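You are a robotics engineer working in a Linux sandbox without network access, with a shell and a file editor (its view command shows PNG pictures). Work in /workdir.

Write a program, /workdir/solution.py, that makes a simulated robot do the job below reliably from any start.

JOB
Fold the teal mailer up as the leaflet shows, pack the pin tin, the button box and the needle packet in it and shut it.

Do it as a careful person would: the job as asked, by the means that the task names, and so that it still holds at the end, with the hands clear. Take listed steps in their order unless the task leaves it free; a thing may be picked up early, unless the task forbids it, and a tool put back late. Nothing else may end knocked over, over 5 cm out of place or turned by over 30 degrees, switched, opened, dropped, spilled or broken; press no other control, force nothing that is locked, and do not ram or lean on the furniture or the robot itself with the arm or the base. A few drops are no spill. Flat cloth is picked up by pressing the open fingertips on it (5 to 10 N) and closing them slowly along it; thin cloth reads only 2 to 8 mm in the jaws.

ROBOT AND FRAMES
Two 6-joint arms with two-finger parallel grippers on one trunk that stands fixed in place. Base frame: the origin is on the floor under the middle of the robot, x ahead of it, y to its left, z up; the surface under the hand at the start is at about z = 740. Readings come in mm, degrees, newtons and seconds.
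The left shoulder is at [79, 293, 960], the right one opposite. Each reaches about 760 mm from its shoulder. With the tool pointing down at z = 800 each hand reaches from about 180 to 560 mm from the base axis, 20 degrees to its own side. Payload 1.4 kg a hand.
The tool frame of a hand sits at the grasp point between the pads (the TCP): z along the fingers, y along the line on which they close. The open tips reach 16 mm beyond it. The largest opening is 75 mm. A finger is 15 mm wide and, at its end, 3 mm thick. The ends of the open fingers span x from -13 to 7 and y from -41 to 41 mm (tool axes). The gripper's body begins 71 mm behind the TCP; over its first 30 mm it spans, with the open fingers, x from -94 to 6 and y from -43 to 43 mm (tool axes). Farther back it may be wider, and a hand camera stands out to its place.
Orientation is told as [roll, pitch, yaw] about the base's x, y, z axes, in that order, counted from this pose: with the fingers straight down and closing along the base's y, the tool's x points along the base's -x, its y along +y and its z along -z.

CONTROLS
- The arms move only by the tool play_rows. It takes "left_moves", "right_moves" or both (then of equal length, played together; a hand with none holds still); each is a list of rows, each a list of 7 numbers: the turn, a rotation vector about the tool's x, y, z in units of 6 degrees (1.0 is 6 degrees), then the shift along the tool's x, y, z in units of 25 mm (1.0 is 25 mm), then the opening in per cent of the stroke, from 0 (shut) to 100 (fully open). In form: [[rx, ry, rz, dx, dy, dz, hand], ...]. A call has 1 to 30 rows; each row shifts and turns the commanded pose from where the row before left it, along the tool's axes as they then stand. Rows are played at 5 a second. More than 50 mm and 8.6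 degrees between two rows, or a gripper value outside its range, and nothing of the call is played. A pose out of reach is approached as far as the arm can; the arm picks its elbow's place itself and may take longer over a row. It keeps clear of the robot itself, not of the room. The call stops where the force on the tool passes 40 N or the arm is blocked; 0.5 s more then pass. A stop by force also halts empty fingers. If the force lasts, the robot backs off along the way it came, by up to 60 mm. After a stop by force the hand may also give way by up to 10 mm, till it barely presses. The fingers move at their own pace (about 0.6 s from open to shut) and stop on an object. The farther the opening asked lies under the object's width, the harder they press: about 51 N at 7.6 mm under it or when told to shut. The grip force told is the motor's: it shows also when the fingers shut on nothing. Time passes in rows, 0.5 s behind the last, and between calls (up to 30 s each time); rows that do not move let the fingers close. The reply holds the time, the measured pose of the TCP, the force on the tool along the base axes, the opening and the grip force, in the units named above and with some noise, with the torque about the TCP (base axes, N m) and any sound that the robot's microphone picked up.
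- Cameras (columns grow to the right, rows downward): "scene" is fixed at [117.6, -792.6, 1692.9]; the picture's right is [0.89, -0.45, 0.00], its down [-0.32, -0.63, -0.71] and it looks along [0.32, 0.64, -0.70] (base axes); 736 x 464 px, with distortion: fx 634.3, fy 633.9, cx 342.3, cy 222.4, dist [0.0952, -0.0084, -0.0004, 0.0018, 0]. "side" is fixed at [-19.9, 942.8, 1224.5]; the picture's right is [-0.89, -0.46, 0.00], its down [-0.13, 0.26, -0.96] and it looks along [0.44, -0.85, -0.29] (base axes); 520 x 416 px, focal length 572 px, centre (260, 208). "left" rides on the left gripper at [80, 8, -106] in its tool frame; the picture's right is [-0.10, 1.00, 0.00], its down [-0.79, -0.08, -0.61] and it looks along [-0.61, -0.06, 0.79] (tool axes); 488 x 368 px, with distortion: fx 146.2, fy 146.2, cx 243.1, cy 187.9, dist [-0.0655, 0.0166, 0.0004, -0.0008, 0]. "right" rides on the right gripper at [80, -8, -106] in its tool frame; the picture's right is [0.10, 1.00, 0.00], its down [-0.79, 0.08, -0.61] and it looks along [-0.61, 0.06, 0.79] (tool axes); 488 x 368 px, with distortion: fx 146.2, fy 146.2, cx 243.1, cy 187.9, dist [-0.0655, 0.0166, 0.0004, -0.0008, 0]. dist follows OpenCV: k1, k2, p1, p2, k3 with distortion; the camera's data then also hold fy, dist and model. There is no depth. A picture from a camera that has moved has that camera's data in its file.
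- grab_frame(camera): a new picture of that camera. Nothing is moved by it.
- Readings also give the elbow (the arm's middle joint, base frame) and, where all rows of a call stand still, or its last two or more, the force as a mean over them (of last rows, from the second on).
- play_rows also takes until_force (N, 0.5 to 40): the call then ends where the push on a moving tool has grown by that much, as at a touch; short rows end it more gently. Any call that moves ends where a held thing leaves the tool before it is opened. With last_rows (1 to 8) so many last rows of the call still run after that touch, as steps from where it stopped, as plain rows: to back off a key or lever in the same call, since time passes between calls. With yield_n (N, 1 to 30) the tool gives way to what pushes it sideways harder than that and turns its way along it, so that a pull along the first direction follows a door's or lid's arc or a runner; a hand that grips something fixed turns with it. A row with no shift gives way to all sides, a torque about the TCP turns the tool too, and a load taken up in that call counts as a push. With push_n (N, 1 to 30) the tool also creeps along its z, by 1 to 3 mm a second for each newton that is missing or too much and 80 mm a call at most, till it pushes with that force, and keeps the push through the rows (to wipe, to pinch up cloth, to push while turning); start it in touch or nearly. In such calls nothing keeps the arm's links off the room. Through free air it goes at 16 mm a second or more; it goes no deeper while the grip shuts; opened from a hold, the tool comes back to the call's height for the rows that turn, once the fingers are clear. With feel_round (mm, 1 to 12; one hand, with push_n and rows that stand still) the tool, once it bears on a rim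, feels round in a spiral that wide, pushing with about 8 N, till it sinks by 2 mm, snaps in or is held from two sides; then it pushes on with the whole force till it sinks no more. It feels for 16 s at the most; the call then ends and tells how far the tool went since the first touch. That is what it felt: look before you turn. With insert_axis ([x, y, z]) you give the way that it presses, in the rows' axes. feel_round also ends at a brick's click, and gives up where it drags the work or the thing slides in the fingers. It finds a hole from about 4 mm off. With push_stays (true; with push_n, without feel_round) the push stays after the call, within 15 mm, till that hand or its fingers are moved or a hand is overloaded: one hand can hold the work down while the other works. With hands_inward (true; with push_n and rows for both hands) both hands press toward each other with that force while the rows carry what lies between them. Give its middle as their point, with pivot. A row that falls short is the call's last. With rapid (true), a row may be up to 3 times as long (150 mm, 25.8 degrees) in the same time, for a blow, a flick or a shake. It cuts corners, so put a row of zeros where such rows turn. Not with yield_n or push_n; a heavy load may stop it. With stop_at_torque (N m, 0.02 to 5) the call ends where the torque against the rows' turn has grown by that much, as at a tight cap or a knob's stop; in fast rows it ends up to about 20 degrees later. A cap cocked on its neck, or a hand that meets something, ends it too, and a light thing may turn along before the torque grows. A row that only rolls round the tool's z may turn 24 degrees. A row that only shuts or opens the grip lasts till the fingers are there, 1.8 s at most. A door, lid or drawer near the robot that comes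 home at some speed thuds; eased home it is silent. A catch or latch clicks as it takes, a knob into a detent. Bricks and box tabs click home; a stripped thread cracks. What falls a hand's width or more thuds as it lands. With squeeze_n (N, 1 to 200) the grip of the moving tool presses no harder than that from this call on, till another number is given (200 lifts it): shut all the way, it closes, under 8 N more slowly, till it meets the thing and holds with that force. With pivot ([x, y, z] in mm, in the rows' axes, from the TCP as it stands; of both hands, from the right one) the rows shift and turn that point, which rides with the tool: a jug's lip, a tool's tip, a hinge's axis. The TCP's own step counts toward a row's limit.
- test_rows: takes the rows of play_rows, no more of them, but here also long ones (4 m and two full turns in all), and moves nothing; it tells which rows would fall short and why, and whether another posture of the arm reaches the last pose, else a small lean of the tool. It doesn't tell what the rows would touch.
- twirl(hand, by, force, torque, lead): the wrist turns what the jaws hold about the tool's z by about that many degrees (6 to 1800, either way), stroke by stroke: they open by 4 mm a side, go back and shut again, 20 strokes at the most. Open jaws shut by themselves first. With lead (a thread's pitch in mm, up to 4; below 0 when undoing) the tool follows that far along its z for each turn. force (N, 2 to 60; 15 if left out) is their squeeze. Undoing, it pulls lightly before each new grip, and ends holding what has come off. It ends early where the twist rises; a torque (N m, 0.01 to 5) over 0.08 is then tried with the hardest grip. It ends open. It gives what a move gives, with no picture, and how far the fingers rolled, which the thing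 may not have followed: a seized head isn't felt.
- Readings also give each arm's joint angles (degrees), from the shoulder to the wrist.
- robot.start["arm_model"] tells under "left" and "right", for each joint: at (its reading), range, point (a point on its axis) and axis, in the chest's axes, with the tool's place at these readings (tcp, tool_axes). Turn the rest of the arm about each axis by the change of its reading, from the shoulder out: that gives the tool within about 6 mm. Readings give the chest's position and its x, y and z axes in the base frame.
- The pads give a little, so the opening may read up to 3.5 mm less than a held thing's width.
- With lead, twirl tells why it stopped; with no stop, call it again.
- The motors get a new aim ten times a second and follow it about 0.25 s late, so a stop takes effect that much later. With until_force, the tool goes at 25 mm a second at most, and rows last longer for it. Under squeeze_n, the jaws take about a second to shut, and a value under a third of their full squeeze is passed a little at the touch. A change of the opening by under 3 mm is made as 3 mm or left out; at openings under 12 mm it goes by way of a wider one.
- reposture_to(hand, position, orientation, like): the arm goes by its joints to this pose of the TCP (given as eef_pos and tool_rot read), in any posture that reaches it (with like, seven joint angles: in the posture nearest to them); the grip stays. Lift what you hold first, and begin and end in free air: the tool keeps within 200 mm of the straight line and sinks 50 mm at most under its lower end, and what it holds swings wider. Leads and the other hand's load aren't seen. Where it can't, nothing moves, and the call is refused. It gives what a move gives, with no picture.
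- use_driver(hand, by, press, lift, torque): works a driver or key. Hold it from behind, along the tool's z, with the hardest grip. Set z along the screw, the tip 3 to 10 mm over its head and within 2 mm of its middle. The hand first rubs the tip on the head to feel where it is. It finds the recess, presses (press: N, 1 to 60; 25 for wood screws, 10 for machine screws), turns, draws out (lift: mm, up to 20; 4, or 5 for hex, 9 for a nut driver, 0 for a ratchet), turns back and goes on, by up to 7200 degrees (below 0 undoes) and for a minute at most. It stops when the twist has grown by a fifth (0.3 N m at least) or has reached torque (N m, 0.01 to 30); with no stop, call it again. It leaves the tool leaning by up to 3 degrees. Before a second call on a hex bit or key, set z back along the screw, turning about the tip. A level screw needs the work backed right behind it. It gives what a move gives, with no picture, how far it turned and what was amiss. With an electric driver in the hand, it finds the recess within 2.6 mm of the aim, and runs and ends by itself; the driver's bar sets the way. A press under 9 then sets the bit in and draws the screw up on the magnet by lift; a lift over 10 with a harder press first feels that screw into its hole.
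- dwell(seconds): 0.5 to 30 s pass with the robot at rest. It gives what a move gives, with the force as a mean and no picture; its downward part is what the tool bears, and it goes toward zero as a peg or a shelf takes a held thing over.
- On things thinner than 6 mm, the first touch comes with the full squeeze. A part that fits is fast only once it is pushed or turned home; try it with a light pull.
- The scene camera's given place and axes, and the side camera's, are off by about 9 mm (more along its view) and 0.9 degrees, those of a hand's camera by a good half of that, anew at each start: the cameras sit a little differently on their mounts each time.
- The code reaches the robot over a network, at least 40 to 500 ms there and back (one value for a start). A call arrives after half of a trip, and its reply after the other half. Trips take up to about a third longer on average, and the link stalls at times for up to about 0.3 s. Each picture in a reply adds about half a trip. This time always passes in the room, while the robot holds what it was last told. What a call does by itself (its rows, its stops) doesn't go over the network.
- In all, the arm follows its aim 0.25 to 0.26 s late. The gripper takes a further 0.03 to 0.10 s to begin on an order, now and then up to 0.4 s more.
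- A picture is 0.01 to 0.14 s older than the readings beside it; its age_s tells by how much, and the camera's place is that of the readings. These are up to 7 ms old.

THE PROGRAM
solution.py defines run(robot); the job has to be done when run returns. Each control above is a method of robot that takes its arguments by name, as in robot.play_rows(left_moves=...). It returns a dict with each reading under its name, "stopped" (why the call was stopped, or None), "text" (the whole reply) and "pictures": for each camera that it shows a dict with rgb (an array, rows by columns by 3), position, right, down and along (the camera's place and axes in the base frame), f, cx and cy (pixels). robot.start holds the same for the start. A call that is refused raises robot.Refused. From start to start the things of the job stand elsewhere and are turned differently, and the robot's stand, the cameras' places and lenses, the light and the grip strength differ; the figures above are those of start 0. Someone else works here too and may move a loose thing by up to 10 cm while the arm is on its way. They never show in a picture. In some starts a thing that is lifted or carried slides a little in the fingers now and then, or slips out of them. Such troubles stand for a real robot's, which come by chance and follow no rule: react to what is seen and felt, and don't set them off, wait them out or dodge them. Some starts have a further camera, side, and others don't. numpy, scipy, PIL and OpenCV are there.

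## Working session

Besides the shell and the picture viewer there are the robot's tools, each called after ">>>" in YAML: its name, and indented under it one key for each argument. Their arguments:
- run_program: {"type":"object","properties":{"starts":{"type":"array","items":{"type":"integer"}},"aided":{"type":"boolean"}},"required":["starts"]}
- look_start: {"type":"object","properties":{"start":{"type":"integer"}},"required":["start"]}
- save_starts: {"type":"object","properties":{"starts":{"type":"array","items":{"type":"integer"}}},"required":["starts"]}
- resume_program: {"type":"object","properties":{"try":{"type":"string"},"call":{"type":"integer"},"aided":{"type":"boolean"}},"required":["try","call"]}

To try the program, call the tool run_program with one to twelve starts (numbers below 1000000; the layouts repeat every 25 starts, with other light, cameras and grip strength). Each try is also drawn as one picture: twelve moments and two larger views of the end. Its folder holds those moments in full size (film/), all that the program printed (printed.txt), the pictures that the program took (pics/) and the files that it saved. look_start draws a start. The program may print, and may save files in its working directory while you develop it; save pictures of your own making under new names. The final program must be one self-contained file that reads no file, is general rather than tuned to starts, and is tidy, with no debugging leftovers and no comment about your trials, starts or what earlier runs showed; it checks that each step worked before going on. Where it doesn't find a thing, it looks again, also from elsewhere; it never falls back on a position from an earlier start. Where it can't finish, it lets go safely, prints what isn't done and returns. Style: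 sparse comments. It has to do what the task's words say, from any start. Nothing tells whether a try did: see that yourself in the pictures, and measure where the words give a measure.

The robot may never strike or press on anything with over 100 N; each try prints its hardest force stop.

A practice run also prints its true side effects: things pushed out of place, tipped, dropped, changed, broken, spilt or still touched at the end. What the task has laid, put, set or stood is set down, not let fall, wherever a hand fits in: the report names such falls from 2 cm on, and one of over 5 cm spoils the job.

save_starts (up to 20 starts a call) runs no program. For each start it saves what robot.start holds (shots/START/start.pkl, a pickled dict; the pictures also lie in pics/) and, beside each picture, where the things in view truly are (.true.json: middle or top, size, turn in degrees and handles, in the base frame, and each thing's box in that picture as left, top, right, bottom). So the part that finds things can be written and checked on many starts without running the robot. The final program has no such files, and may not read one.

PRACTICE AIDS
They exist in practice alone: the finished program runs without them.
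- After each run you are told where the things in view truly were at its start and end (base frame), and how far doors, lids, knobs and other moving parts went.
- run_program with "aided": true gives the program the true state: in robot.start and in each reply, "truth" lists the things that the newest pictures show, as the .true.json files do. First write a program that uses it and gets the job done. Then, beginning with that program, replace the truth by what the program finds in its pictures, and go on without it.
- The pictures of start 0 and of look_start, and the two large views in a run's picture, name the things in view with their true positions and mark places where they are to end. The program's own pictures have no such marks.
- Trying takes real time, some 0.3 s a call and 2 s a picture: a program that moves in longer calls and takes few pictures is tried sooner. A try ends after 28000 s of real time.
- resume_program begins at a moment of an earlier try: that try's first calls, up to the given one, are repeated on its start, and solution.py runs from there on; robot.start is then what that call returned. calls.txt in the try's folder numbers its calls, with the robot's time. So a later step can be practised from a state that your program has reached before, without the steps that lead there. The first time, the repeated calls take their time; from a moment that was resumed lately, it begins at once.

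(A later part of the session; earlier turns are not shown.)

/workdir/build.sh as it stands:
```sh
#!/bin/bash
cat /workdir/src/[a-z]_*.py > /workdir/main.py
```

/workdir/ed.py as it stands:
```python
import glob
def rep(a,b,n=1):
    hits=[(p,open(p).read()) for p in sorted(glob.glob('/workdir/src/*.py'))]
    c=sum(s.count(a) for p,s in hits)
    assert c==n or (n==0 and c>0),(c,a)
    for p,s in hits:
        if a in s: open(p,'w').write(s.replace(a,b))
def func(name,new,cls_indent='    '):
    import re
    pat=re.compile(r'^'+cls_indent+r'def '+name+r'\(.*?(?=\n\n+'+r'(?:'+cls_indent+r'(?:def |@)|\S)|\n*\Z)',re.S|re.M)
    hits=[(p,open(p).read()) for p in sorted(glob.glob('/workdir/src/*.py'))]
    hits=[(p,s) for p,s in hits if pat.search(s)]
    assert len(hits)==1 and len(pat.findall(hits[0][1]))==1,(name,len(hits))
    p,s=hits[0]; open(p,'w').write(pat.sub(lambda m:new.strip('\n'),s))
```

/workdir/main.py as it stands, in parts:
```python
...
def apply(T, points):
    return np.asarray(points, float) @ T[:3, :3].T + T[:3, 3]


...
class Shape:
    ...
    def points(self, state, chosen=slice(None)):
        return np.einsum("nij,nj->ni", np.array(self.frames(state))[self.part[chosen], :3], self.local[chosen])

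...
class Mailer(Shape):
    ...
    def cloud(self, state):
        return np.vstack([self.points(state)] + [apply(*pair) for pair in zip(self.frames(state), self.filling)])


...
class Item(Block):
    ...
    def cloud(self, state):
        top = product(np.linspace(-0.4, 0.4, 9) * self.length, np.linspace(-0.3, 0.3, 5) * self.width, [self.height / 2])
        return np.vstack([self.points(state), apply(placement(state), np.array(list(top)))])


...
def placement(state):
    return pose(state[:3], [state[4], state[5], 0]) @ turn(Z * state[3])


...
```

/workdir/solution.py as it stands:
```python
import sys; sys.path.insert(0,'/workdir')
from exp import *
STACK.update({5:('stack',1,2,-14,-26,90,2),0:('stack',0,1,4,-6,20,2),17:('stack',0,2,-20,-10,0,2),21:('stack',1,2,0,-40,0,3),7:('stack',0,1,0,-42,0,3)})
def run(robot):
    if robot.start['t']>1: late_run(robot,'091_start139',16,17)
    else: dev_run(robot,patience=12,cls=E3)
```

```bash
cd /workdir && cat /tmp/bash_jobs.1000/63cd9fbb571a/stdout | cut -c1-250; cat tmp/dra_after.txt | cut -c1-200; python - <<'EOF'
from ed import *
rep("""        top = product(np.linspace(-0.4, 0.4, 9) * self.length, np.linspace(-0.3, 0.3, 5) * self.width, [self.height / 2])
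        return np.vstack([self.points(state), apply(placement(state), np.array(list(top)))])
""","""        top = np.array(list(product(np.linspace(-0.4, 0.4, 9), np.linspace(-0.3, 0.3, 5), [0.5])))
        return np.vstack([self.points(state), apply(placement(state), top * [self.length, self.width, self.height])])
""",1)
EOF
./build.sh; awk 'length>120' main.py; python -c "
from main import *
i=Item('a','b',56,34,(0,0)); c=i.cloud(np.array([100,0,748.,90,0,0])); print(c.shape,c[-45:].min(0),c[-45:].max(0))"
```

```text
        top = product(np.linspace(-0.4, 0.4, 9) * self.length, np.linspace(-0.3, 0.3, 5) * self.width, [self.height / 2])
4,8c4,8
< 3:  items at ['515,138,180', '440,138,0', '410,90,0'] total 1146.4000000000685 
< 4: put the button box aside 21s cpu 1 looks0 l:far=-12[pick1539, lift1544, 3,67,63,6,72,-18]  items at ['600,238,0', '435,238,0', '518,223,-57'] total 1071.40000000006 
< 5:  items at ['510,138,0', '285,138,90', '375,138,180'] total 1125.6000000000668 
< 6: put the button box aside 23s cpu 1 looks0 l~far=8 l:far=-18[pick1539, lift1544, 27,48,100,-6,120,32]  items at ['270,188,-90', '495,188,90', '330,188,90'] total 1124.8000000000675 
< 7:  items at ['555,188,0', '480,188,180', '390,188,180'] total 1101.6000000000627 
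---
> 3:  items at ['515,138,180', '440,138,0', '410,90,0'] total 1154.60000000007 
> 4: put the button box aside 21s cpu 1 looks0 l:far=-12[pick1543, lift1548, 3,67,63,6,72,-18]  items at ['600,238,0', '435,238,0', '518,223,-57'] total 1071.40000000006 
> 5:  items at ['510,138,0', '285,138,90', '375,138,180'] total 1132.4000000000678 
> 6: put the button box aside 23s cpu 1 looks0 l~far=8 l:far=-18[pick1543, lift1548, 27,48,100,-6,120,32]  items at ['270,188,-90', '495,188,90', '330,188,90'] total 1127.0000000000668 
> 7:  items at ['555,188,0', '480,188,180', '390,188,180'] total 1102.8000000000632 
10,13c10,13
< 9:  items at ['510,138,0', '315,138,90', '390,138,180'] fold the back wall 91s cpu 4 looks4 r~reel=-1[take_lid1642, travel859, -34,42,112,52,30,-35] l:table=-14 r:reel=-5[fold_back_wall1673, take_lid1643, -30,42,116,43,28,-28] total 1084.0000000000
< 10:  items at ['505,188,180', '325,188,90', '415,188,180'] total 1088.0000000000607 
< 11:  items at ['510,138,0', '435,138,0', '585,138,0'] total 1075.8000000000595 
< 12:  items at ['345,238,0', '420,238,180', '480,238,90'] total 1164.6000000000708 
---
> 9:  items at ['510,138,0', '315,138,90', '390,138,180'] fold the back wall 91s cpu 4 looks4 r~reel=-1[take_lid1646, travel863, -34,42,112,52,30,-35] l:table=-14 r:reel=-5[fold_back_wall1677, take_lid1647, -30,42,116,43,28,-28] total 1095.4000000000
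> 10:  items at ['505,188,180', '325,188,90', '415,188,180'] total 1083.4000000000597 
> 11:  items at ['510,138,0', '435,138,0', '585,138,0'] total 1099.8000000000636 
> 12:  items at ['345,238,0', '420,238,180', '480,238,90'] total 1164.400000000071 
15c15
< 14:  items at ['600,238,180', '465,238,180', '375,238,180'] total 1077.0000000000598 
---
> 14:  items at ['600,238,180', '465,238,180', '375,238,180'] total 1086.0000000000607 
17,18c17,18
< 16:  items at ['450,238,180', '555,238,0', '360,238,0'] total 1080.4000000000597 
< 17:  items at ['420,238,180', '600,238,0', '510,238,180'] total 1083.0000000000616 
---
> 16:  items at ['450,238,180', '555,238,0', '360,238,0'] total 1078.200000000059 
> 17:  items at ['420,238,180', '600,238,0', '510,238,180'] total 1075.4000000000603 
20,23c20,23
< 19:  items at ['505,138,180', '430,138,0', '580,138,0'] total 1121.2000000000653 
< 20:  items at ['505,88,180', '325,88,90', '430,88,180'] total 1077.6000000000581 
< 21:  items at ['315,188,90', '495,188,90', '420,188,180'] total 1114.200000000063 
< 22:  items at ['510,138,180', '435,138,180', '585,138,0'] total 1079.800000000059 
---
> 19:  items at ['505,138,180', '430,138,0', '580,138,0'] total 1125.2000000000662 
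> 20:  items at ['505,88,180', '325,88,90', '430,88,180'] total 1077.400000000058 
> 21:  items at ['315,188,90', '495,188,90', '420,188,180'] total 1127.800000000065 
> 22:  items at ['510,138,180', '435,138,180', '585,138,0'] total 1076.0000000000598 
25c25
< 24:  items at ['315,188,90', '405,188,0', '495,188,90'] fold the back wall 85s cpu 5 looks4 r~plat=-1[take_lid1642, travel859, -24,33,129,34,28,-24] r~reel=6 l:table=-8 r:plat=2 r:reel=9 total 1135.6000000000681 
---
> 24:  items at ['315,188,90', '405,188,0', '495,188,90'] total 1137.000000000068 
25 tmp/dra_after.txt
1118:    def loose_points(self, without=None):
1124:        return cKDTree(np.vstack([self.loose_points(without)] + [MAILER.cloud(state) for state in states]))
1254:        loose, cloud = cKDTree(self.loose_points()), apply(inv(self.frame), MAILER.points(self.box)[::3])
1278:        y = place[1] + max(min(0, self.loose_points()[1:, 1].min(initial=self.left_end) - 20 - points[:, 1].max()),
1296:        loose, best = cKDTree(self.loose_points()), None
1379:        if leaning > 10 and self.clearance(arm, self.frame @ [T, raised(T, 90)], 30, cKDTree(self.loose_points())) < 14:
0:  items at ['525,182,-11', '345,188,180', '420,188,180'] total 1114.6000000000652 
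1:  items at ['510,188,180', '315,188,90', '435,188,180'] total 1086.4000000000617 
2:  items at ['510,188,180', '585,188,180', '435,188,180'] total 1073.600000000059 
3:  items at ['515,138,180', '440,138,0', '410,90,0'] total 1154.60000000007 
4: put the button box aside 21s cpu 1 looks0 l:far=-12[pick1543, lift1548, 3,67,63,6,72,-18]  items at ['600,238,0', '435,238,0', '518,223,-57'] total 1071.40000000006 
5:  items at ['510,138,0', '285,138,90', '375,138,180'] total 1132.4000000000678 
6: put the button box aside 23s cpu 1 looks0 l~far=8 l:far=-18[pick1543, lift1548, 27,48,100,-6,120,32]  items at ['270,188,-90', '495,188,90', '330,188,90'] total 1127.0000000000668 
7:  items at ['555,188,0', '480,188,180', '390,188,180'] total 1102.8000000000632 
8:  items at ['515,288,180', '434,274,-117', '605,240,0'] total 1044.6000000000558 
9:  items at ['510,138,0', '315,138,90', '390,138,180'] fold the back wall 91s cpu 4 looks4 r~reel=-1[take_lid1646, travel863, -34,42,112,52,30,-35] l:table=-14 r:reel=-5[fold_back_wall1677, take_lid1
10:  items at ['505,188,180', '325,188,90', '415,188,180'] total 1083.4000000000597 
11:  items at ['510,138,0', '435,138,0', '585,138,0'] total 1099.8000000000636 
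12:  items at ['345,238,0', '420,238,180', '480,238,90'] total 1164.400000000071 
13:  items at ['510,188,0', '315,188,-90', '405,188,0'] total 1121.2000000000655 
14:  items at ['600,238,180', '465,238,180', '375,238,180'] total 1086.0000000000607 
15:  items at ['325,138,-90', '385,138,0', '526,126,-74'] total 1107.8000000000636 
16:  items at ['450,238,180', '555,238,0', '360,238,0'] total 1078.200000000059 
17:  items at ['420,238,180', '600,238,0', '510,238,180'] total 1075.4000000000603 
18:  items at ['505,188,0', '325,188,90', '430,188,0'] total 1118.8000000000657 
19:  items at ['505,138,180', '430,138,0', '580,138,0'] total 1125.2000000000662 
20:  items at ['505,88,180', '325,88,90', '430,88,180'] total 1077.400000000058 
21:  items at ['315,188,90', '495,188,90', '420,188,180'] total 1127.800000000065 
22:  items at ['510,138,180', '435,138,180', '585,138,0'] total 1076.0000000000598 
23:  items at ['505,188,180', '325,188,90', '400,188,180'] total 1075.2000000000592 
24:  items at ['315,188,90', '405,188,0', '495,188,90'] total 1137.000000000068 
(191, 3) [ 89.8 -22.4 756. ] [110.2  22.4 756. ]
```

```bash
cd /workdir && ./dra 5 | cut -c1-200 && cp main.py solution.py && cp main.py cand_102.py && python -c "import solution; print('ok')" && python -m pyflakes solution.py 2>&1 | head
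```

```text
5:  items at ['510,138,0', '285,138,90', '375,138,180'] total 1132.4000000000678 
ok
python3.13: No module named pyflakes
```

>>> run_program:
  starts: [196,197,198,199,200,201,202,203,204,205,206,207]

```text
start 196: the program ran to its end; ended at 1443 s after 520 calls; force stops 0; side effects: none; picture: runs/102_start196/film.png
truly, at the start (base frame, mm): teal mailer middle [273.0, -124.0, 741.0], turned -98.0 degrees; pin tin middle [339.0, 127.0, 748.0], turned 3.0 degrees; teal mailer inside top [277.0, -124.0, 743.0], turned -98.0 degrees; button box middle [434.0, 53.0, 748.0], turned -173.0 degrees; needle packet middle [441.0, 133.0, 748.0], turned -112.0 degrees; teal mailer back wall middle [346.0, -134.0, 741.0], turned to -0.0 degrees (shut 90.0, open 0.0); teal mailer left inner wall middle [297.0, 41.0, 741.0], turned to -0.0 degrees (shut 90.0, open 0.0); teal mailer left back ear middle [358.0, -40.0, 741.0], turned to 0.0 degrees (shut 90.0, open 0.0); teal mailer left wall top middle [293.0, 12.0, 741.0], turned to -0.0 degrees (shut 90.0, open 0.0); teal mailer left outer wall middle [288.0, -19.0, 741.0], turned to -0.0 degrees (shut 90.0, open 0.0); teal mailer front wall middle [200.0, -113.0, 741.0], turned to 0.0 degrees (shut 90.0, open 0.0); teal mailer lid middle [418.0, -145.0, 741.0], turned to -0.0 degrees (shut 90.0, open 0.0); teal mailer right back ear middle [331.0, -228.0, 741.0], turned to 0.0 degrees (shut 90.0, open 0.0); teal mailer right outer wall middle [258.0, -229.0, 741.0], turned to -0.0 degrees (shut 90.0, open 0.0); teal mailer left lid wing middle [430.0, -59.0, 741.0], turned to 0.0 degrees (shut 90.0, open 0.0); teal mailer left front ear middle [215.0, -20.0, 741.0], turned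 to -0.0 degrees (shut 90.0, open 0.0)
truly, at the end (base frame, mm): teal mailer middle [382.0, -29.0, 741.0], turned 108.0 degrees; pin tin middle [407.0, -51.0, 751.0], turned -75.0 degrees; teal mailer inside top [378.0, -31.0, 743.0], turned 108.0 degrees; button box middle [392.0, 3.0, 751.0], turned -71.0 degrees; needle packet middle [357.0, -37.0, 751.0], turned -72.0 degrees; ribbon reel middle [362.0, -495.0, 778.0], turned 0.0 degrees; ribbon reel middle [308.0, -495.0, 778.0], turned 0.0 degrees; ribbon reel middle [416.0, -495.0, 778.0], turned 0.0 degrees; ribbon reel middle [254.0, -495.0, 778.0], turned 0.0 degrees; reel holder middle [362.0, -495.0, 747.0], turned 0.0 degrees; teal mailer right wall top middle [359.0, 42.0, 796.0], turned to 93.8 degrees (shut 90.0, open 0.0); ribbon reel middle [470.0, -495.0, 778.0], turned 0.0 degrees; teal mailer right outer wall middle [358.0, 45.0, 769.0], turned to 89.5 degrees (shut 90.0, open 0.0); teal mailer right inner wall middle [360.0, 39.0, 769.0], turned to 85.4 degrees (shut 90.0, open 0.0); teal mailer right lid wing middle [361.0, 33.0, 775.0], turned to 94.4 degrees (shut 90.0, open 0.0); teal mailer right back ear middle [334.0, 34.0, 767.0], turned to 89.4 degrees (shut 90.0, open 0.0)
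truly, parts that move: teal mailer back wall turns from 90 (shut) to 0 (open) degrees: -0 at the start, -0.1 to 153.2 on the way, 91.3 at the end; teal mailer left inner wall turns from 90 (shut) to 0 (open) degrees: -0 at the start, -0 to 111.1 on the way, 86.9 at the end; teal mailer left back ear turns from 90 (shut) to 0 (open) degrees: 0 at the start, -53.4 to 154.3 on the way, 89.4 at the end; teal mailer left wall top turns from 90 (shut) to 0 (open) degrees: -0 at the start, -0.2 to 99.2 on the way, 92.3 at the end; teal mailer left outer wall turns from 90 (shut) to 0 (open) degrees: -0 at the start, -0.1 to 90.5 on the way, 89.5 at the end; teal mailer front wall turns from 90 (shut) to 0 (open) degrees: 0 at the start, 0 to 144.8 on the way, 89.1 at the end; teal mailer lid turns from 90 (shut) to 0 (open) degrees: -0 at the start, -91.1 to 91.5 on the way, 90.5 at the end; teal mailer right back ear turns from 90 (shut) to 0 (open) degrees: 0 at the start, -53.4 to 149.5 on the way, 89.4 at the end
The mailer is folded, packed and shut.

start 197: the program ran to its end; ended at 1214 s after 464 calls; force stops 0; side effects: none; picture: runs/102_start197/film.png
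truly, at the start (base frame, mm): teal mailer middle [457.0, -170.0, 741.0], turned -162.0 degrees; pin tin middle [467.0, 137.0, 748.0], turned 54.0 degrees; teal mailer inside top [458.0, -174.0, 743.0], turned -162.0 degrees; button box middle [502.0, 27.0, 748.0], turned 113.0 degrees; needle packet middle [600.0, 129.0, 748.0], turned 18.0 degrees; teal mailer right front ear middle [344.0, -131.0, 741.0], turned to -0.0 degrees (shut 90.0, open 0.0); teal mailer right wall top middle [327.0, -213.0, 741.0], turned to -0.0 degrees (shut 90.0, open 0.0); teal mailer right outer wall middle [356.0, -203.0, 741.0], turned to -0.0 degrees (shut 90.0, open 0.0); teal mailer right inner wall middle [298.0, -222.0, 741.0], turned to -0.0 degrees (shut 90.0, open 0.0); teal mailer front wall middle [434.0, -100.0, 741.0], turned to 0.0 degrees (shut 90.0, open 0.0); teal mailer right back ear middle [389.0, -269.0, 741.0], turned to 0.0 degrees (shut 90.0, open 0.0); teal mailer back wall middle [480.0, -241.0, 741.0], turned to -0.0 degrees (shut 90.0, open 0.0); teal mailer left front ear middle [524.0, -72.0, 741.0], turned to -0.0 degrees (shut 90.0, open 0.0); teal mailer right lid wing middle [420.0, -336.0, 741.0], turned to 0.0 degrees (shut 90.0, open 0.0); teal mailer left outer wall middle [557.0, -137.0, 741.0], turned to -0.0 degrees (shut 90.0, open 0.0); teal mailer lid middle [503.0, -309.0, 741.0], turned to -0.0 degrees (shut 90.0, open 0.0)
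truly, at the end (base frame, mm): teal mailer middle [390.0, -59.0, 741.0], turned 106.0 degrees; pin tin middle [417.0, -83.0, 751.0], turned 106.0 degrees; teal mailer inside top [386.0, -60.0, 743.0], turned 106.0 degrees; button box middle [402.0, -30.0, 751.0], turned 106.0 degrees; needle packet middle [364.0, -67.0, 751.0], turned -76.0 degrees; ribbon reel middle [404.0, -545.0, 778.0], turned 0.0 degrees; teal mailer right wall top middle [369.0, 14.0, 796.0], turned to 91.1 degrees (shut 90.0, open 0.0); ribbon reel middle [458.0, -545.0, 778.0], turned 0.0 degrees; teal mailer right outer wall middle [368.0, 17.0, 769.0], turned to 89.5 degrees (shut 90.0, open 0.0); teal mailer right front ear middle [395.0, 21.0, 768.0], turned to 89.4 degrees (shut 90.0, open 0.0); teal mailer right inner wall middle [370.0, 10.0, 770.0], turned to 88.1 degrees (shut 90.0, open 0.0); teal mailer right lid wing middle [371.0, 4.0, 775.0], turned to 94.8 degrees (shut 90.0, open 0.0); teal mailer right back ear middle [344.0, 6.0, 767.0], turned to 89.4 degrees (shut 90.0, open 0.0); ribbon reel middle [512.0, -545.0, 778.0], turned 0.0 degrees; reel holder middle [512.0, -545.0, 747.0], turned 0.0 degrees; teal mailer lid middle [389.0, -59.0, 795.0], turned to 91.0 degrees (shut 90.0, open 0.0)
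truly, parts that move: teal mailer right front ear turns from 90 (shut) to 0 (open) degrees: -0 at the start, -18 to 151.3 on the way, 89.4 at the end; teal mailer right wall top turns from 90 (shut) to 0 (open) degrees: -0 at the start, -0.1 to 98.6 on the way, 91.1 at the end; teal mailer right outer wall turns from 90 (shut) to 0 (open) degrees: -0 at the start, -0.1 to 90.5 on the way, 89.5 at the end; teal mailer right inner wall turns from 90 (shut) to 0 (open) degrees: -0 at the start, -0 to 111.9 on the way, 88.1 at the end; teal mailer front wall turns from 90 (shut) to 0 (open) degrees: 0 at the start, -0.7 to 142.7 on the way, 89.1 at the end; teal mailer right back ear turns from 90 (shut) to 0 (open) degrees: 0 at the start, -64.8 to 150.5 on the way, 89.4 at the end; teal mailer back wall turns from 90 (shut) to 0 (open) degrees: -0 at the start, -0 to 156.7 on the way, 91.4 at the end; teal mailer left front ear turns from 90 (shut) to 0 (open) degrees: -0 at the start, -18 to 153.1 on the way, 89.4 at the end
The mailer is folded, packed and shut.

start 198: the program ran to its end; ended at 1418 s after 536 calls; force stops 0; side effects: none; picture: runs/102_start198/film.png
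truly, at the start (base frame, mm): teal mailer middle [429.0, -176.0, 741.0], turned 155.0 degrees; pin tin middle [507.0, 139.0, 748.0], turned 54.0 degrees; teal mailer inside top [428.0, -180.0, 743.0], turned 155.0 degrees; button box middle [471.0, 53.0, 748.0], turned -19.0 degrees; needle packet middle [317.0, 81.0, 748.0], turned -117.0 degrees; teal mailer right wall top middle [305.0, -119.0, 741.0], turned to -0.0 degrees (shut 90.0, open 0.0); teal mailer right outer wall middle [333.0, -132.0, 741.0], turned to -0.0 degrees (shut 90.0, open 0.0); teal mailer right back ear middle [313.0, -202.0, 741.0], turned to 0.0 degrees (shut 90.0, open 0.0); teal mailer right inner wall middle [278.0, -106.0, 741.0], turned to -0.0 degrees (shut 90.0, open 0.0); teal mailer right front ear middle [374.0, -71.0, 741.0], turned to -0.0 degrees (shut 90.0, open 0.0); teal mailer right lid wing middle [289.0, -273.0, 741.0], turned to 0.0 degrees (shut 90.0, open 0.0); teal mailer back wall middle [398.0, -244.0, 741.0], turned to -0.0 degrees (shut 90.0, open 0.0); teal mailer lid middle [368.0, -309.0, 741.0], turned to -0.0 degrees (shut 90.0, open 0.0); teal mailer front wall middle [460.0, -109.0, 741.0], turned to 0.0 degrees (shut 90.0, open 0.0); teal mailer tuck flap middle [339.0, -372.0, 741.0], turned to -0.0 degrees (shut 90.0, open 0.0); teal mailer left back ear middle [485.0, -282.0, 741.0], turned to 0.0 degrees (shut 90.0, open 0.0)
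truly, at the end (base frame, mm): teal mailer middle [381.0, -39.0, 741.0], turned 106.0 degrees; pin tin middle [410.0, -66.0, 751.0], turned 106.0 degrees; teal mailer inside top [377.0, -40.0, 743.0], turned 106.0 degrees; button box middle [397.0, -11.0, 751.0], turned 107.0 degrees; needle packet middle [358.0, -44.0, 751.0], turned -74.0 degrees; ribbon reel middle [354.0, -495.0, 778.0], turned 0.0 degrees; ribbon reel middle [408.0, -495.0, 778.0], turned 0.0 degrees; ribbon reel middle [462.0, -495.0, 778.0], turned 0.0 degrees; teal mailer right wall top middle [360.0, 34.0, 796.0], turned to 93.5 degrees (shut 90.0, open 0.0); teal mailer right outer wall middle [359.0, 37.0, 769.0], turned to 89.5 degrees (shut 90.0, open 0.0); reel holder middle [462.0, -495.0, 747.0], turned 0.0 degrees; teal mailer right front ear middle [386.0, 41.0, 768.0], turned to 89.4 degrees (shut 90.0, open 0.0); teal mailer right inner wall middle [361.0, 30.0, 769.0], turned to 85.8 degrees (shut 90.0, open 0.0); teal mailer right lid wing middle [361.0, 24.0, 775.0], turned to 93.5 degrees (shut 90.0, open 0.0); teal mailer right back ear middle [335.0, 26.0, 767.0], turned to 89.4 degrees (shut 90.0, open 0.0); ribbon reel middle [516.0, -495.0, 778.0], turned 0.0 degrees
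truly, parts that move: teal mailer right wall top turns from 90 (shut) to 0 (open) degrees: -0 at the start, -0 to 98.1 on the way, 93.5 at the end; teal mailer right outer wall turns from 90 (shut) to 0 (open) degrees: -0 at the start, -0 to 90.6 on the way, 89.5 at the end; teal mailer right back ear turns from 90 (shut) to 0 (open) degrees: 0 at the start, -48.9 to 150.2 on the way, 89.4 at the end; teal mailer right inner wall turns from 90 (shut) to 0 (open) degrees: -0 at the start, -0 to 111.4 on the way, 85.8 at the end; teal mailer right front ear turns from 90 (shut) to 0 (open) degrees: -0 at the start, -25.4 to 156.5 on the way, 89.4 at the end; teal mailer right lid wing turns from 90 (shut) to 0 (open) degrees: 0 at the start, 0 to 157.2 on the way, 93.5 at the end; teal mailer back wall turns from 90 (shut) to 0 (open) degrees: -0 at the start, -0.1 to 152 on the way, 91.3 at the end; teal mailer lid turns from 90 (shut) to 0 (open) degrees: -0 at the start, -91.8 to 91.5 on the way, 90.9 at the end
Could not pack the needle packet: the fingers do not hold the needle packet.
The mailer is folded, packed and shut.

start 199: the program ran to its end; ended at 1300 s after 534 calls; force stops 0; side effects: none; picture: runs/102_start199/film.png
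truly, at the start (base frame, mm): teal mailer middle [302.0, -162.0, 741.0], turned -77.0 degrees; pin tin middle [380.0, 11.0, 748.0], turned 112.0 degrees; teal mailer inside top [306.0, -162.0, 743.0], turned -77.0 degrees; button box middle [401.0, 101.0, 748.0], turned -17.0 degrees; needle packet middle [510.0, 155.0, 748.0], turned -135.0 degrees; teal mailer back wall middle [374.0, -146.0, 741.0], turned to -0.0 degrees (shut 90.0, open 0.0); teal mailer left outer wall middle [278.0, -59.0, 741.0], turned to -0.0 degrees (shut 90.0, open 0.0); teal mailer front wall middle [230.0, -179.0, 741.0], turned to 0.0 degrees (shut 90.0, open 0.0); teal mailer left back ear middle [352.0, -54.0, 741.0], turned to 0.0 degrees (shut 90.0, open 0.0); teal mailer left front ear middle [210.0, -86.0, 741.0], turned to -0.0 degrees (shut 90.0, open 0.0); teal mailer left wall top middle [272.0, -29.0, 741.0], turned to -0.0 degrees (shut 90.0, open 0.0); teal mailer right outer wall middle [325.0, -266.0, 741.0], turned to -0.0 degrees (shut 90.0, open 0.0); teal mailer left inner wall middle [265.0, 0.0, 741.0], turned to -0.0 degrees (shut 90.0, open 0.0); teal mailer right back ear middle [393.0, -239.0, 741.0], turned to 0.0 degrees (shut 90.0, open 0.0); teal mailer lid middle [445.0, -130.0, 741.0], turned to -0.0 degrees (shut 90.0, open 0.0); teal mailer right front ear middle [252.0, -271.0, 741.0], turned to -0.0 degrees (shut 90.0, open 0.0)
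truly, at the end (base frame, mm): teal mailer middle [384.0, -24.0, 741.0], turned 105.0 degrees; pin tin middle [410.0, -46.0, 751.0], turned -75.0 degrees; teal mailer inside top [380.0, -25.0, 743.0], turned 105.0 degrees; button box middle [398.0, 8.0, 751.0], turned -74.0 degrees; needle packet middle [361.0, -29.0, 751.0], turned 106.0 degrees; ribbon reel middle [362.0, -495.0, 778.0], turned 0.0 degrees; ribbon reel middle [308.0, -495.0, 778.0], turned 0.0 degrees; ribbon reel middle [416.0, -495.0, 778.0], turned 0.0 degrees; ribbon reel middle [254.0, -495.0, 778.0], turned 0.0 degrees; reel holder middle [362.0, -495.0, 747.0], turned 0.0 degrees; teal mailer right wall top middle [364.0, 48.0, 796.0], turned to 91.1 degrees (shut 90.0, open 0.0); ribbon reel middle [470.0, -495.0, 778.0], turned 0.0 degrees; teal mailer right outer wall middle [363.0, 52.0, 769.0], turned to 89.5 degrees (shut 90.0, open 0.0); teal mailer right front ear middle [390.0, 55.0, 768.0], turned to 89.4 degrees (shut 90.0, open 0.0); teal mailer right inner wall middle [365.0, 45.0, 770.0], turned to 88.1 degrees (shut 90.0, open 0.0); teal mailer right lid wing middle [366.0, 39.0, 775.0], turned to 93.8 degrees (shut 90.0, open 0.0)
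truly, parts that move: teal mailer back wall turns from 90 (shut) to 0 (open) degrees: -0 at the start, -0 to 155.7 on the way, 91.4 at the end; teal mailer left outer wall turns from 90 (shut) to 0 (open) degrees: -0 at the start, -0.1 to 90.5 on the way, 89.5 at the end; teal mailer front wall turns from 90 (shut) to 0 (open) degrees: 0 at the start, 0 to 147.1 on the way, 89.1 at the end; teal mailer left back ear turns from 90 (shut) to 0 (open) degrees: 0 at the start, -61.6 to 153 on the way, 89.4 at the end; teal mailer left front ear turns from 90 (shut) to 0 (open) degrees: -0 at the start, -28.9 to 150.6 on the way, 89.4 at the end; teal mailer left wall top turns from 90 (shut) to 0 (open) degrees: -0 at the start, -0.2 to 99.4 on the way, 91.8 at the end; teal mailer right outer wall turns from 90 (shut) to 0 (open) degrees: -0 at the start, -0 to 90.5 on the way, 89.5 at the end; teal mailer left inner wall turns from 90 (shut) to 0 (open) degrees: -0 at the start, -0 to 110.9 on the way, 87.4 at the end
The mailer is folded, packed and shut.

start 200: the program ran to its end; ended at 1409 s after 534 calls; force stops 0; side effects: none; picture: runs/102_start200/film.png
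truly, at the start (base frame, mm): teal mailer middle [440.0, -161.0, 741.0], turned -28.0 degrees; pin tin middle [525.0, 182.0, 748.0], turned -11.0 degrees; teal mailer inside top [442.0, -157.0, 743.0], turned -28.0 degrees; button box middle [343.0, 78.0, 748.0], turned -169.0 degrees; needle packet middle [424.0, 98.0, 748.0], turned 112.0 degrees; teal mailer left front ear middle [322.0, -181.0, 741.0], turned to -0.0 degrees (shut 90.0, open 0.0); teal mailer left outer wall middle [346.0, -111.0, 741.0], turned to -0.0 degrees (shut 90.0, open 0.0); teal mailer front wall middle [406.0, -226.0, 741.0], turned to 0.0 degrees (shut 90.0, open 0.0); teal mailer left wall top middle [319.0, -97.0, 741.0], turned to -0.0 degrees (shut 90.0, open 0.0); teal mailer left inner wall middle [292.0, -83.0, 741.0], turned to -0.0 degrees (shut 90.0, open 0.0); teal mailer left back ear middle [390.0, -52.0, 741.0], turned to 0.0 degrees (shut 90.0, open 0.0); teal mailer back wall middle [474.0, -95.0, 741.0], turned to -0.0 degrees (shut 90.0, open 0.0); teal mailer right front ear middle [491.0, -269.0, 741.0], turned to -0.0 degrees (shut 90.0, open 0.0); teal mailer left lid wing middle [431.0, 9.0, 741.0], turned to 0.0 degrees (shut 90.0, open 0.0); teal mailer right outer wall middle [534.0, -210.0, 741.0], turned to -0.0 degrees (shut 90.0, open 0.0); teal mailer right back ear middle [558.0, -140.0, 741.0], turned to 0.0 degrees (shut 90.0, open 0.0)
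truly, at the end (base frame, mm): teal mailer middle [391.0, -15.0, 741.0], turned 107.0 degrees; pin tin middle [420.0, -37.0, 751.0], turned -73.0 degrees; teal mailer inside top [387.0, -16.0, 743.0], turned 107.0 degrees; button box middle [404.0, 16.0, 751.0], turned 107.0 degrees; needle packet middle [365.0, -20.0, 751.0], turned 107.0 degrees; ribbon reel middle [404.0, -495.0, 778.0], turned 0.0 degrees; teal mailer right wall top middle [368.0, 57.0, 797.0], turned to 90.2 degrees (shut 90.0, open 0.0); ribbon reel middle [458.0, -495.0, 778.0], turned 0.0 degrees; teal mailer right outer wall middle [367.0, 60.0, 769.0], turned to 89.5 degrees (shut 90.0, open 0.0); teal mailer right front ear middle [394.0, 65.0, 768.0], turned to 89.4 degrees (shut 90.0, open 0.0); teal mailer right inner wall middle [369.0, 53.0, 770.0], turned to 89.1 degrees (shut 90.0, open 0.0); teal mailer right lid wing middle [370.0, 48.0, 775.0], turned to 93.6 degrees (shut 90.0, open 0.0); teal mailer right back ear middle [344.0, 49.0, 767.0], turned to 89.4 degrees (shut 90.0, open 0.0); ribbon reel middle [512.0, -495.0, 778.0], turned 0.0 degrees; reel holder middle [512.0, -495.0, 747.0], turned 0.0 degrees; teal mailer lid middle [390.0, -15.0, 795.0], turned to 90.7 degrees (shut 90.0, open 0.0)
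truly, parts that move: teal mailer left front ear turns from 90 (shut) to 0 (open) degrees: -0 at the start, -30.3 to 157.3 on the way, 89.4 at the end; teal mailer left outer wall turns from 90 (shut) to 0 (open) degrees: -0 at the start, -0.1 to 90.5 on the way, 89.5 at the end; teal mailer front wall turns from 90 (shut) to 0 (open) degrees: 0 at the start, 0 to 147.4 on the way, 89.1 at the end; teal mailer left wall top turns from 90 (shut) to 0 (open) degrees: -0 at the start, -0.2 to 98.8 on the way, 92.3 at the end; teal mailer left inner wall turns from 90 (shut) to 0 (open) degrees: -0 at the start, -0 to 111.1 on the way, 87 at the end; teal mailer left back ear turns from 90 (shut) to 0 (open) degrees: 0 at the start, -56 to 151.6 on the way, 89.4 at the end; teal mailer back wall turns from 90 (shut) to 0 (open) degrees: -0 at the start, -0.1 to 154 on the way, 91.3 at the end; teal mailer right front ear turns from 90 (shut) to 0 (open) degrees: -0 at the start, -30.3 to 155.6 on the way, 89.4 at the end
The mailer is folded, packed and shut.

start 201: the program ran to its end; ended at 1412 s after 519 calls; force stops 0; side effects: none; picture: runs/102_start201/film.png
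truly, at the start (base frame, mm): teal mailer middle [335.0, -116.0, 741.0], turned -119.0 degrees; pin tin middle [381.0, 148.0, 748.0], turned 152.0 degrees; teal mailer inside top [338.0, -118.0, 743.0], turned -119.0 degrees; button box middle [474.0, 115.0, 748.0], turned -102.0 degrees; needle packet middle [554.0, -29.0, 748.0], turned 133.0 degrees; teal mailer left front ear middle [318.0, 3.0, 741.0], turned to -0.0 degrees (shut 90.0, open 0.0); teal mailer front wall middle [271.0, -79.0, 741.0], turned to 0.0 degrees (shut 90.0, open 0.0); teal mailer left inner wall middle [417.0, 30.0, 741.0], turned to -0.0 degrees (shut 90.0, open 0.0); teal mailer left wall top middle [402.0, 4.0, 741.0], turned to -0.0 degrees (shut 90.0, open 0.0); teal mailer back wall middle [399.0, -152.0, 741.0], turned to -0.0 degrees (shut 90.0, open 0.0); teal mailer right outer wall middle [283.0, -208.0, 741.0], turned to -0.0 degrees (shut 90.0, open 0.0); teal mailer right front ear middle [225.0, -163.0, 741.0], turned to -0.0 degrees (shut 90.0, open 0.0); teal mailer left outer wall middle [387.0, -23.0, 741.0], turned to -0.0 degrees (shut 90.0, open 0.0); teal mailer right back ear middle [351.0, -234.0, 741.0], turned to 0.0 degrees (shut 90.0, open 0.0); teal mailer right wall top middle [267.0, -235.0, 741.0], turned to -0.0 degrees (shut 90.0, open 0.0); teal mailer left back ear middle [444.0, -69.0, 741.0], turned to 0.0 degrees (shut 90.0, open 0.0)
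truly, at the end (base frame, mm): teal mailer middle [378.0, -28.0, 741.0], turned 105.0 degrees; pin tin middle [404.0, -52.0, 751.0], turned 104.0 degrees; teal mailer inside top [374.0, -29.0, 743.0], turned 105.0 degrees; button box middle [393.0, 4.0, 751.0], turned 105.0 degrees; needle packet middle [355.0, -32.0, 751.0], turned 106.0 degrees; ribbon reel middle [358.0, -495.0, 778.0], turned 0.0 degrees; ribbon reel middle [304.0, -495.0, 778.0], turned 0.0 degrees; ribbon reel middle [412.0, -495.0, 778.0], turned 0.0 degrees; teal mailer right wall top middle [358.0, 45.0, 796.0], turned to 92.1 degrees (shut 90.0, open 0.0); reel holder middle [412.0, -495.0, 747.0], turned 0.0 degrees; ribbon reel middle [466.0, -495.0, 778.0], turned 0.0 degrees; teal mailer right outer wall middle [357.0, 48.0, 769.0], turned to 89.5 degrees (shut 90.0, open 0.0); teal mailer right front ear middle [384.0, 52.0, 768.0], turned to 89.4 degrees (shut 90.0, open 0.0); teal mailer right inner wall middle [359.0, 41.0, 770.0], turned to 87.2 degrees (shut 90.0, open 0.0); teal mailer right lid wing middle [359.0, 35.0, 775.0], turned to 94.0 degrees (shut 90.0, open 0.0); teal mailer right back ear middle [333.0, 38.0, 767.0], turned to 89.4 degrees (shut 90.0, open 0.0)
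truly, parts that move: teal mailer left front ear turns from 90 (shut) to 0 (open) degrees: -0 at the start, -31.2 to 154.2 on the way, 89.4 at the end; teal mailer front wall turns from 90 (shut) to 0 (open) degrees: 0 at the start, 0 to 147.6 on the way, 89.1 at the end; teal mailer left inner wall turns from 90 (shut) to 0 (open) degrees: -0 at the start, -0 to 109.8 on the way, 86.2 at the end; teal mailer left wall top turns from 90 (shut) to 0 (open) degrees: -0 at the start, -0 to 99.1 on the way, 92.9 at the end; teal mailer back wall turns from 90 (shut) to 0 (open) degrees: -0 at the start, -0.1 to 151.8 on the way, 91.3 at the end; teal mailer right outer wall turns from 90 (shut) to 0 (open) degrees: -0 at the start, -0 to 90.6 on the way, 89.5 at the end; teal mailer right front ear turns from 90 (shut) to 0 (open) degrees: -0 at the start, -31.2 to 156 on the way, 89.4 at the end; teal mailer left outer wall turns from 90 (shut) to 0 (open) degrees: -0 at the start, -0 to 90.5 on the way, 89.5 at the end
Could not put the button box aside: the button box has been moved.
The mailer is folded, packed and shut.

start 202: the program ran to its end; ended at 1208 s after 505 calls; force stops 0; side effects: none; picture: runs/102_start202/film.png
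truly, at the start (base frame, mm): teal mailer middle [488.0, -218.0, 741.0], turned -116.0 degrees; pin tin middle [430.0, -30.0, 748.0], turned 82.0 degrees; teal mailer inside top [492.0, -220.0, 743.0], turned -116.0 degrees; button box middle [529.0, 101.0, 748.0], turned 117.0 degrees; needle packet middle [673.0, 81.0, 748.0], turned 176.0 degrees; teal mailer front wall middle [422.0, -185.0, 741.0], turned to 0.0 degrees (shut 90.0, open 0.0); teal mailer right front ear middle [381.0, -271.0, 741.0], turned to -0.0 degrees (shut 90.0, open 0.0); teal mailer right outer wall middle [441.0, -313.0, 741.0], turned to -0.0 degrees (shut 90.0, open 0.0); teal mailer left front ear middle [465.0, -101.0, 741.0], turned to -0.0 degrees (shut 90.0, open 0.0); teal mailer right wall top middle [427.0, -341.0, 741.0], turned to -0.0 degrees (shut 90.0, open 0.0); teal mailer right inner wall middle [414.0, -368.0, 741.0], turned to -0.0 degrees (shut 90.0, open 0.0); teal mailer left outer wall middle [535.0, -123.0, 741.0], turned to -0.0 degrees (shut 90.0, open 0.0); teal mailer right back ear middle [511.0, -335.0, 741.0], turned to 0.0 degrees (shut 90.0, open 0.0); teal mailer back wall middle [554.0, -251.0, 741.0], turned to -0.0 degrees (shut 90.0, open 0.0); teal mailer left wall top middle [548.0, -95.0, 741.0], turned to -0.0 degrees (shut 90.0, open 0.0); teal mailer left inner wall middle [562.0, -68.0, 741.0], turned to -0.0 degrees (shut 90.0, open 0.0)
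truly, at the end (base frame, mm): teal mailer middle [384.0, -17.0, 741.0], turned 104.0 degrees; pin tin middle [411.0, -41.0, 751.0], turned 104.0 degrees; teal mailer inside top [380.0, -18.0, 743.0], turned 104.0 degrees; button box middle [398.0, 13.0, 751.0], turned 104.0 degrees; needle packet middle [359.0, -23.0, 751.0], turned 105.0 degrees; ribbon reel middle [404.0, -495.0, 778.0], turned 0.0 degrees; teal mailer right wall top middle [366.0, 56.0, 797.0], turned to 90.5 degrees (shut 90.0, open 0.0); ribbon reel middle [458.0, -495.0, 778.0], turned 0.0 degrees; teal mailer right outer wall middle [365.0, 59.0, 769.0], turned to 89.5 degrees (shut 90.0, open 0.0); teal mailer right front ear middle [392.0, 62.0, 768.0], turned to 89.4 degrees (shut 90.0, open 0.0); teal mailer right inner wall middle [367.0, 52.0, 770.0], turned to 88.8 degrees (shut 90.0, open 0.0); teal mailer right lid wing middle [367.0, 46.0, 775.0], turned to 93.9 degrees (shut 90.0, open 0.0); teal mailer right back ear middle [341.0, 49.0, 767.0], turned to 89.4 degrees (shut 90.0, open 0.0); ribbon reel middle [512.0, -495.0, 778.0], turned 0.0 degrees; reel holder middle [512.0, -495.0, 747.0], turned 0.0 degrees; teal mailer lid middle [384.0, -17.0, 795.0], turned to 91.0 degrees (shut 90.0, open 0.0)
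truly, parts that move: teal mailer front wall turns from 90 (shut) to 0 (open) degrees: 0 at the start, 0 to 145.5 on the way, 89.1 at the end; teal mailer right front ear turns from 90 (shut) to 0 (open) degrees: -0 at the start, -25.7 to 153.6 on the way, 89.4 at the end; teal mailer right outer wall turns from 90 (shut) to 0 (open) degrees: -0 at the start, -0 to 90.5 on the way, 89.5 at the end; teal mailer left front ear turns from 90 (shut) to 0 (open) degrees: -0 at the start, -25.7 to 154.9 on the way, 89.4 at the end; teal mailer right wall top turns from 90 (shut) to 0 (open) degrees: -0 at the start, -0 to 97 on the way, 90.5 at the end; teal mailer right inner wall turns from 90 (shut) to 0 (open) degrees: -0 at the start, -0 to 110.7 on the way, 88.8 at the end; teal mailer left outer wall turns from 90 (shut) to 0 (open) degrees: -0 at the start, -0 to 90.5 on the way, 89.5 at the end; teal mailer right back ear turns from 90 (shut) to 0 (open) degrees: 0 at the start, -45.5 to 146.2 on the way, 89.4 at the end
Could not put the pin tin aside: the fingers do not hold the pin tin.
The mailer is folded, packed and shut.

start 203: the program ran to its end; ended at 1410 s after 509 calls; force stops 0; side effects: none; picture: runs/102_start203/film.png
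truly, at the start (base frame, mm): teal mailer middle [472.0, -202.0, 741.0], turned -96.0 degrees; pin tin middle [504.0, 121.0, 748.0], turned 51.0 degrees; teal mailer inside top [476.0, -202.0, 743.0], turned -96.0 degrees; button box middle [616.0, 132.0, 748.0], turned 97.0 degrees; needle packet middle [578.0, -14.0, 748.0], turned -1.0 degrees; teal mailer front wall middle [399.0, -194.0, 741.0], turned to 0.0 degrees (shut 90.0, open 0.0); teal mailer right front ear middle [390.0, -289.0, 741.0], turned to -0.0 degrees (shut 90.0, open 0.0); teal mailer left front ear middle [410.0, -100.0, 741.0], turned to -0.0 degrees (shut 90.0, open 0.0); teal mailer right outer wall middle [461.0, -307.0, 741.0], turned to -0.0 degrees (shut 90.0, open 0.0); teal mailer right wall top middle [458.0, -338.0, 741.0], turned to -0.0 degrees (shut 90.0, open 0.0); teal mailer right inner wall middle [455.0, -368.0, 741.0], turned to -0.0 degrees (shut 90.0, open 0.0); teal mailer left outer wall middle [483.0, -97.0, 741.0], turned to -0.0 degrees (shut 90.0, open 0.0); teal mailer back wall middle [546.0, -210.0, 741.0], turned to -0.0 degrees (shut 90.0, open 0.0); teal mailer left wall top middle [487.0, -66.0, 741.0], turned to -0.0 degrees (shut 90.0, open 0.0); teal mailer right back ear middle [534.0, -304.0, 741.0], turned to 0.0 degrees (shut 90.0, open 0.0); teal mailer left inner wall middle [490.0, -36.0, 741.0], turned to -0.0 degrees (shut 90.0, open 0.0)
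truly, at the end (base frame, mm): teal mailer middle [411.0, -56.0, 741.0], turned 109.0 degrees; pin tin middle [441.0, -77.0, 751.0], turned 109.0 degrees; teal mailer inside top [408.0, -58.0, 743.0], turned 109.0 degrees; button box middle [422.0, -18.0, 751.0], turned -70.0 degrees; needle packet middle [390.0, -64.0, 751.0], turned -72.0 degrees; teal mailer right wall top middle [387.0, 15.0, 796.0], turned to 91.0 degrees (shut 90.0, open 0.0); ribbon reel middle [454.0, -545.0, 778.0], turned 0.0 degrees; teal mailer right outer wall middle [386.0, 18.0, 769.0], turned to 89.5 degrees (shut 90.0, open 0.0); teal mailer right front ear middle [412.0, 24.0, 768.0], turned to 89.4 degrees (shut 90.0, open 0.0); teal mailer right inner wall middle [388.0, 11.0, 770.0], turned to 88.2 degrees (shut 90.0, open 0.0); teal mailer right back ear middle [362.0, 6.0, 767.0], turned to 89.4 degrees (shut 90.0, open 0.0); teal mailer right lid wing middle [389.0, 5.0, 775.0], turned to 94.2 degrees (shut 90.0, open 0.0); ribbon reel middle [508.0, -545.0, 778.0], turned 0.0 degrees; teal mailer lid middle [411.0, -56.0, 795.0], turned to 91.0 degrees (shut 90.0, open 0.0); ribbon reel middle [562.0, -545.0, 778.0], turned 0.0 degrees; teal mailer tuck flap middle [453.0, -42.0, 769.0], turned to 88.6 degrees (shut 90.0, open 0.0)
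truly, parts that move: teal mailer front wall turns from 90 (shut) to 0 (open) degrees: 0 at the start, 0 to 142.7 on the way, 89.1 at the end; teal mailer right front ear turns from 90 (shut) to 0 (open) degrees: -0 at the start, -18 to 158.1 on the way, 89.4 at the end; teal mailer left front ear turns from 90 (shut) to 0 (open) degrees: -0 at the start, -18 to 152.3 on the way, 89.4 at the end; teal mailer right outer wall turns from 90 (shut) to 0 (open) degrees: -0 at the start, -0 to 90.5 on the way, 89.5 at the end; teal mailer right wall top turns from 90 (shut) to 0 (open) degrees: -0 at the start, -0.1 to 98.5 on the way, 91 at the end; teal mailer right inner wall turns from 90 (shut) to 0 (open) degrees: -0 at the start, -0 to 111.9 on the way, 88.2 at the end; teal mailer left outer wall turns from 90 (shut) to 0 (open) degrees: -0 at the start, -0 to 90.5 on the way, 89.5 at the end; teal mailer back wall turns from 90 (shut) to 0 (open) degrees: -0 at the start, -0.1 to 154.9 on the way, 91.3 at the end
The mailer is folded, packed and shut.

start 204: the program ran to its end; ended at 1260 s after 499 calls; force stops 0; side effects: none; picture: runs/102_start204/film.png
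truly, at the start (base frame, mm): teal mailer middle [412.0, -29.0, 741.0], turned -91.0 degrees; pin tin middle [649.0, 137.0, 748.0], turned -26.0 degrees; teal mailer inside top [416.0, -29.0, 743.0], turned -91.0 degrees; button box middle [692.0, 219.0, 748.0], turned 62.0 degrees; needle packet middle [518.0, 223.0, 748.0], turned -57.0 degrees; teal mailer right front ear middle [337.0, -122.0, 741.0], turned to -0.0 degrees (shut 90.0, open 0.0); teal mailer front wall middle [338.0, -27.0, 741.0], turned to 0.0 degrees (shut 90.0, open 0.0); teal mailer left inner wall middle [416.0, 138.0, 741.0], turned to -0.0 degrees (shut 90.0, open 0.0); teal mailer right outer wall middle [409.0, -135.0, 741.0], turned to -0.0 degrees (shut 90.0, open 0.0); teal mailer right wall top middle [408.0, -166.0, 741.0], turned to -0.0 degrees (shut 90.0, open 0.0); teal mailer left wall top middle [415.0, 108.0, 741.0], turned to -0.0 degrees (shut 90.0, open 0.0); teal mailer right inner wall middle [408.0, -196.0, 741.0], turned to -0.0 degrees (shut 90.0, open 0.0); teal mailer left outer wall middle [414.0, 77.0, 741.0], turned to -0.0 degrees (shut 90.0, open 0.0); teal mailer left front ear middle [342.0, 68.0, 741.0], turned to -0.0 degrees (shut 90.0, open 0.0); teal mailer right back ear middle [482.0, -126.0, 741.0], turned to 0.0 degrees (shut 90.0, open 0.0); teal mailer back wall middle [486.0, -31.0, 741.0], turned to -0.0 degrees (shut 90.0, open 0.0)
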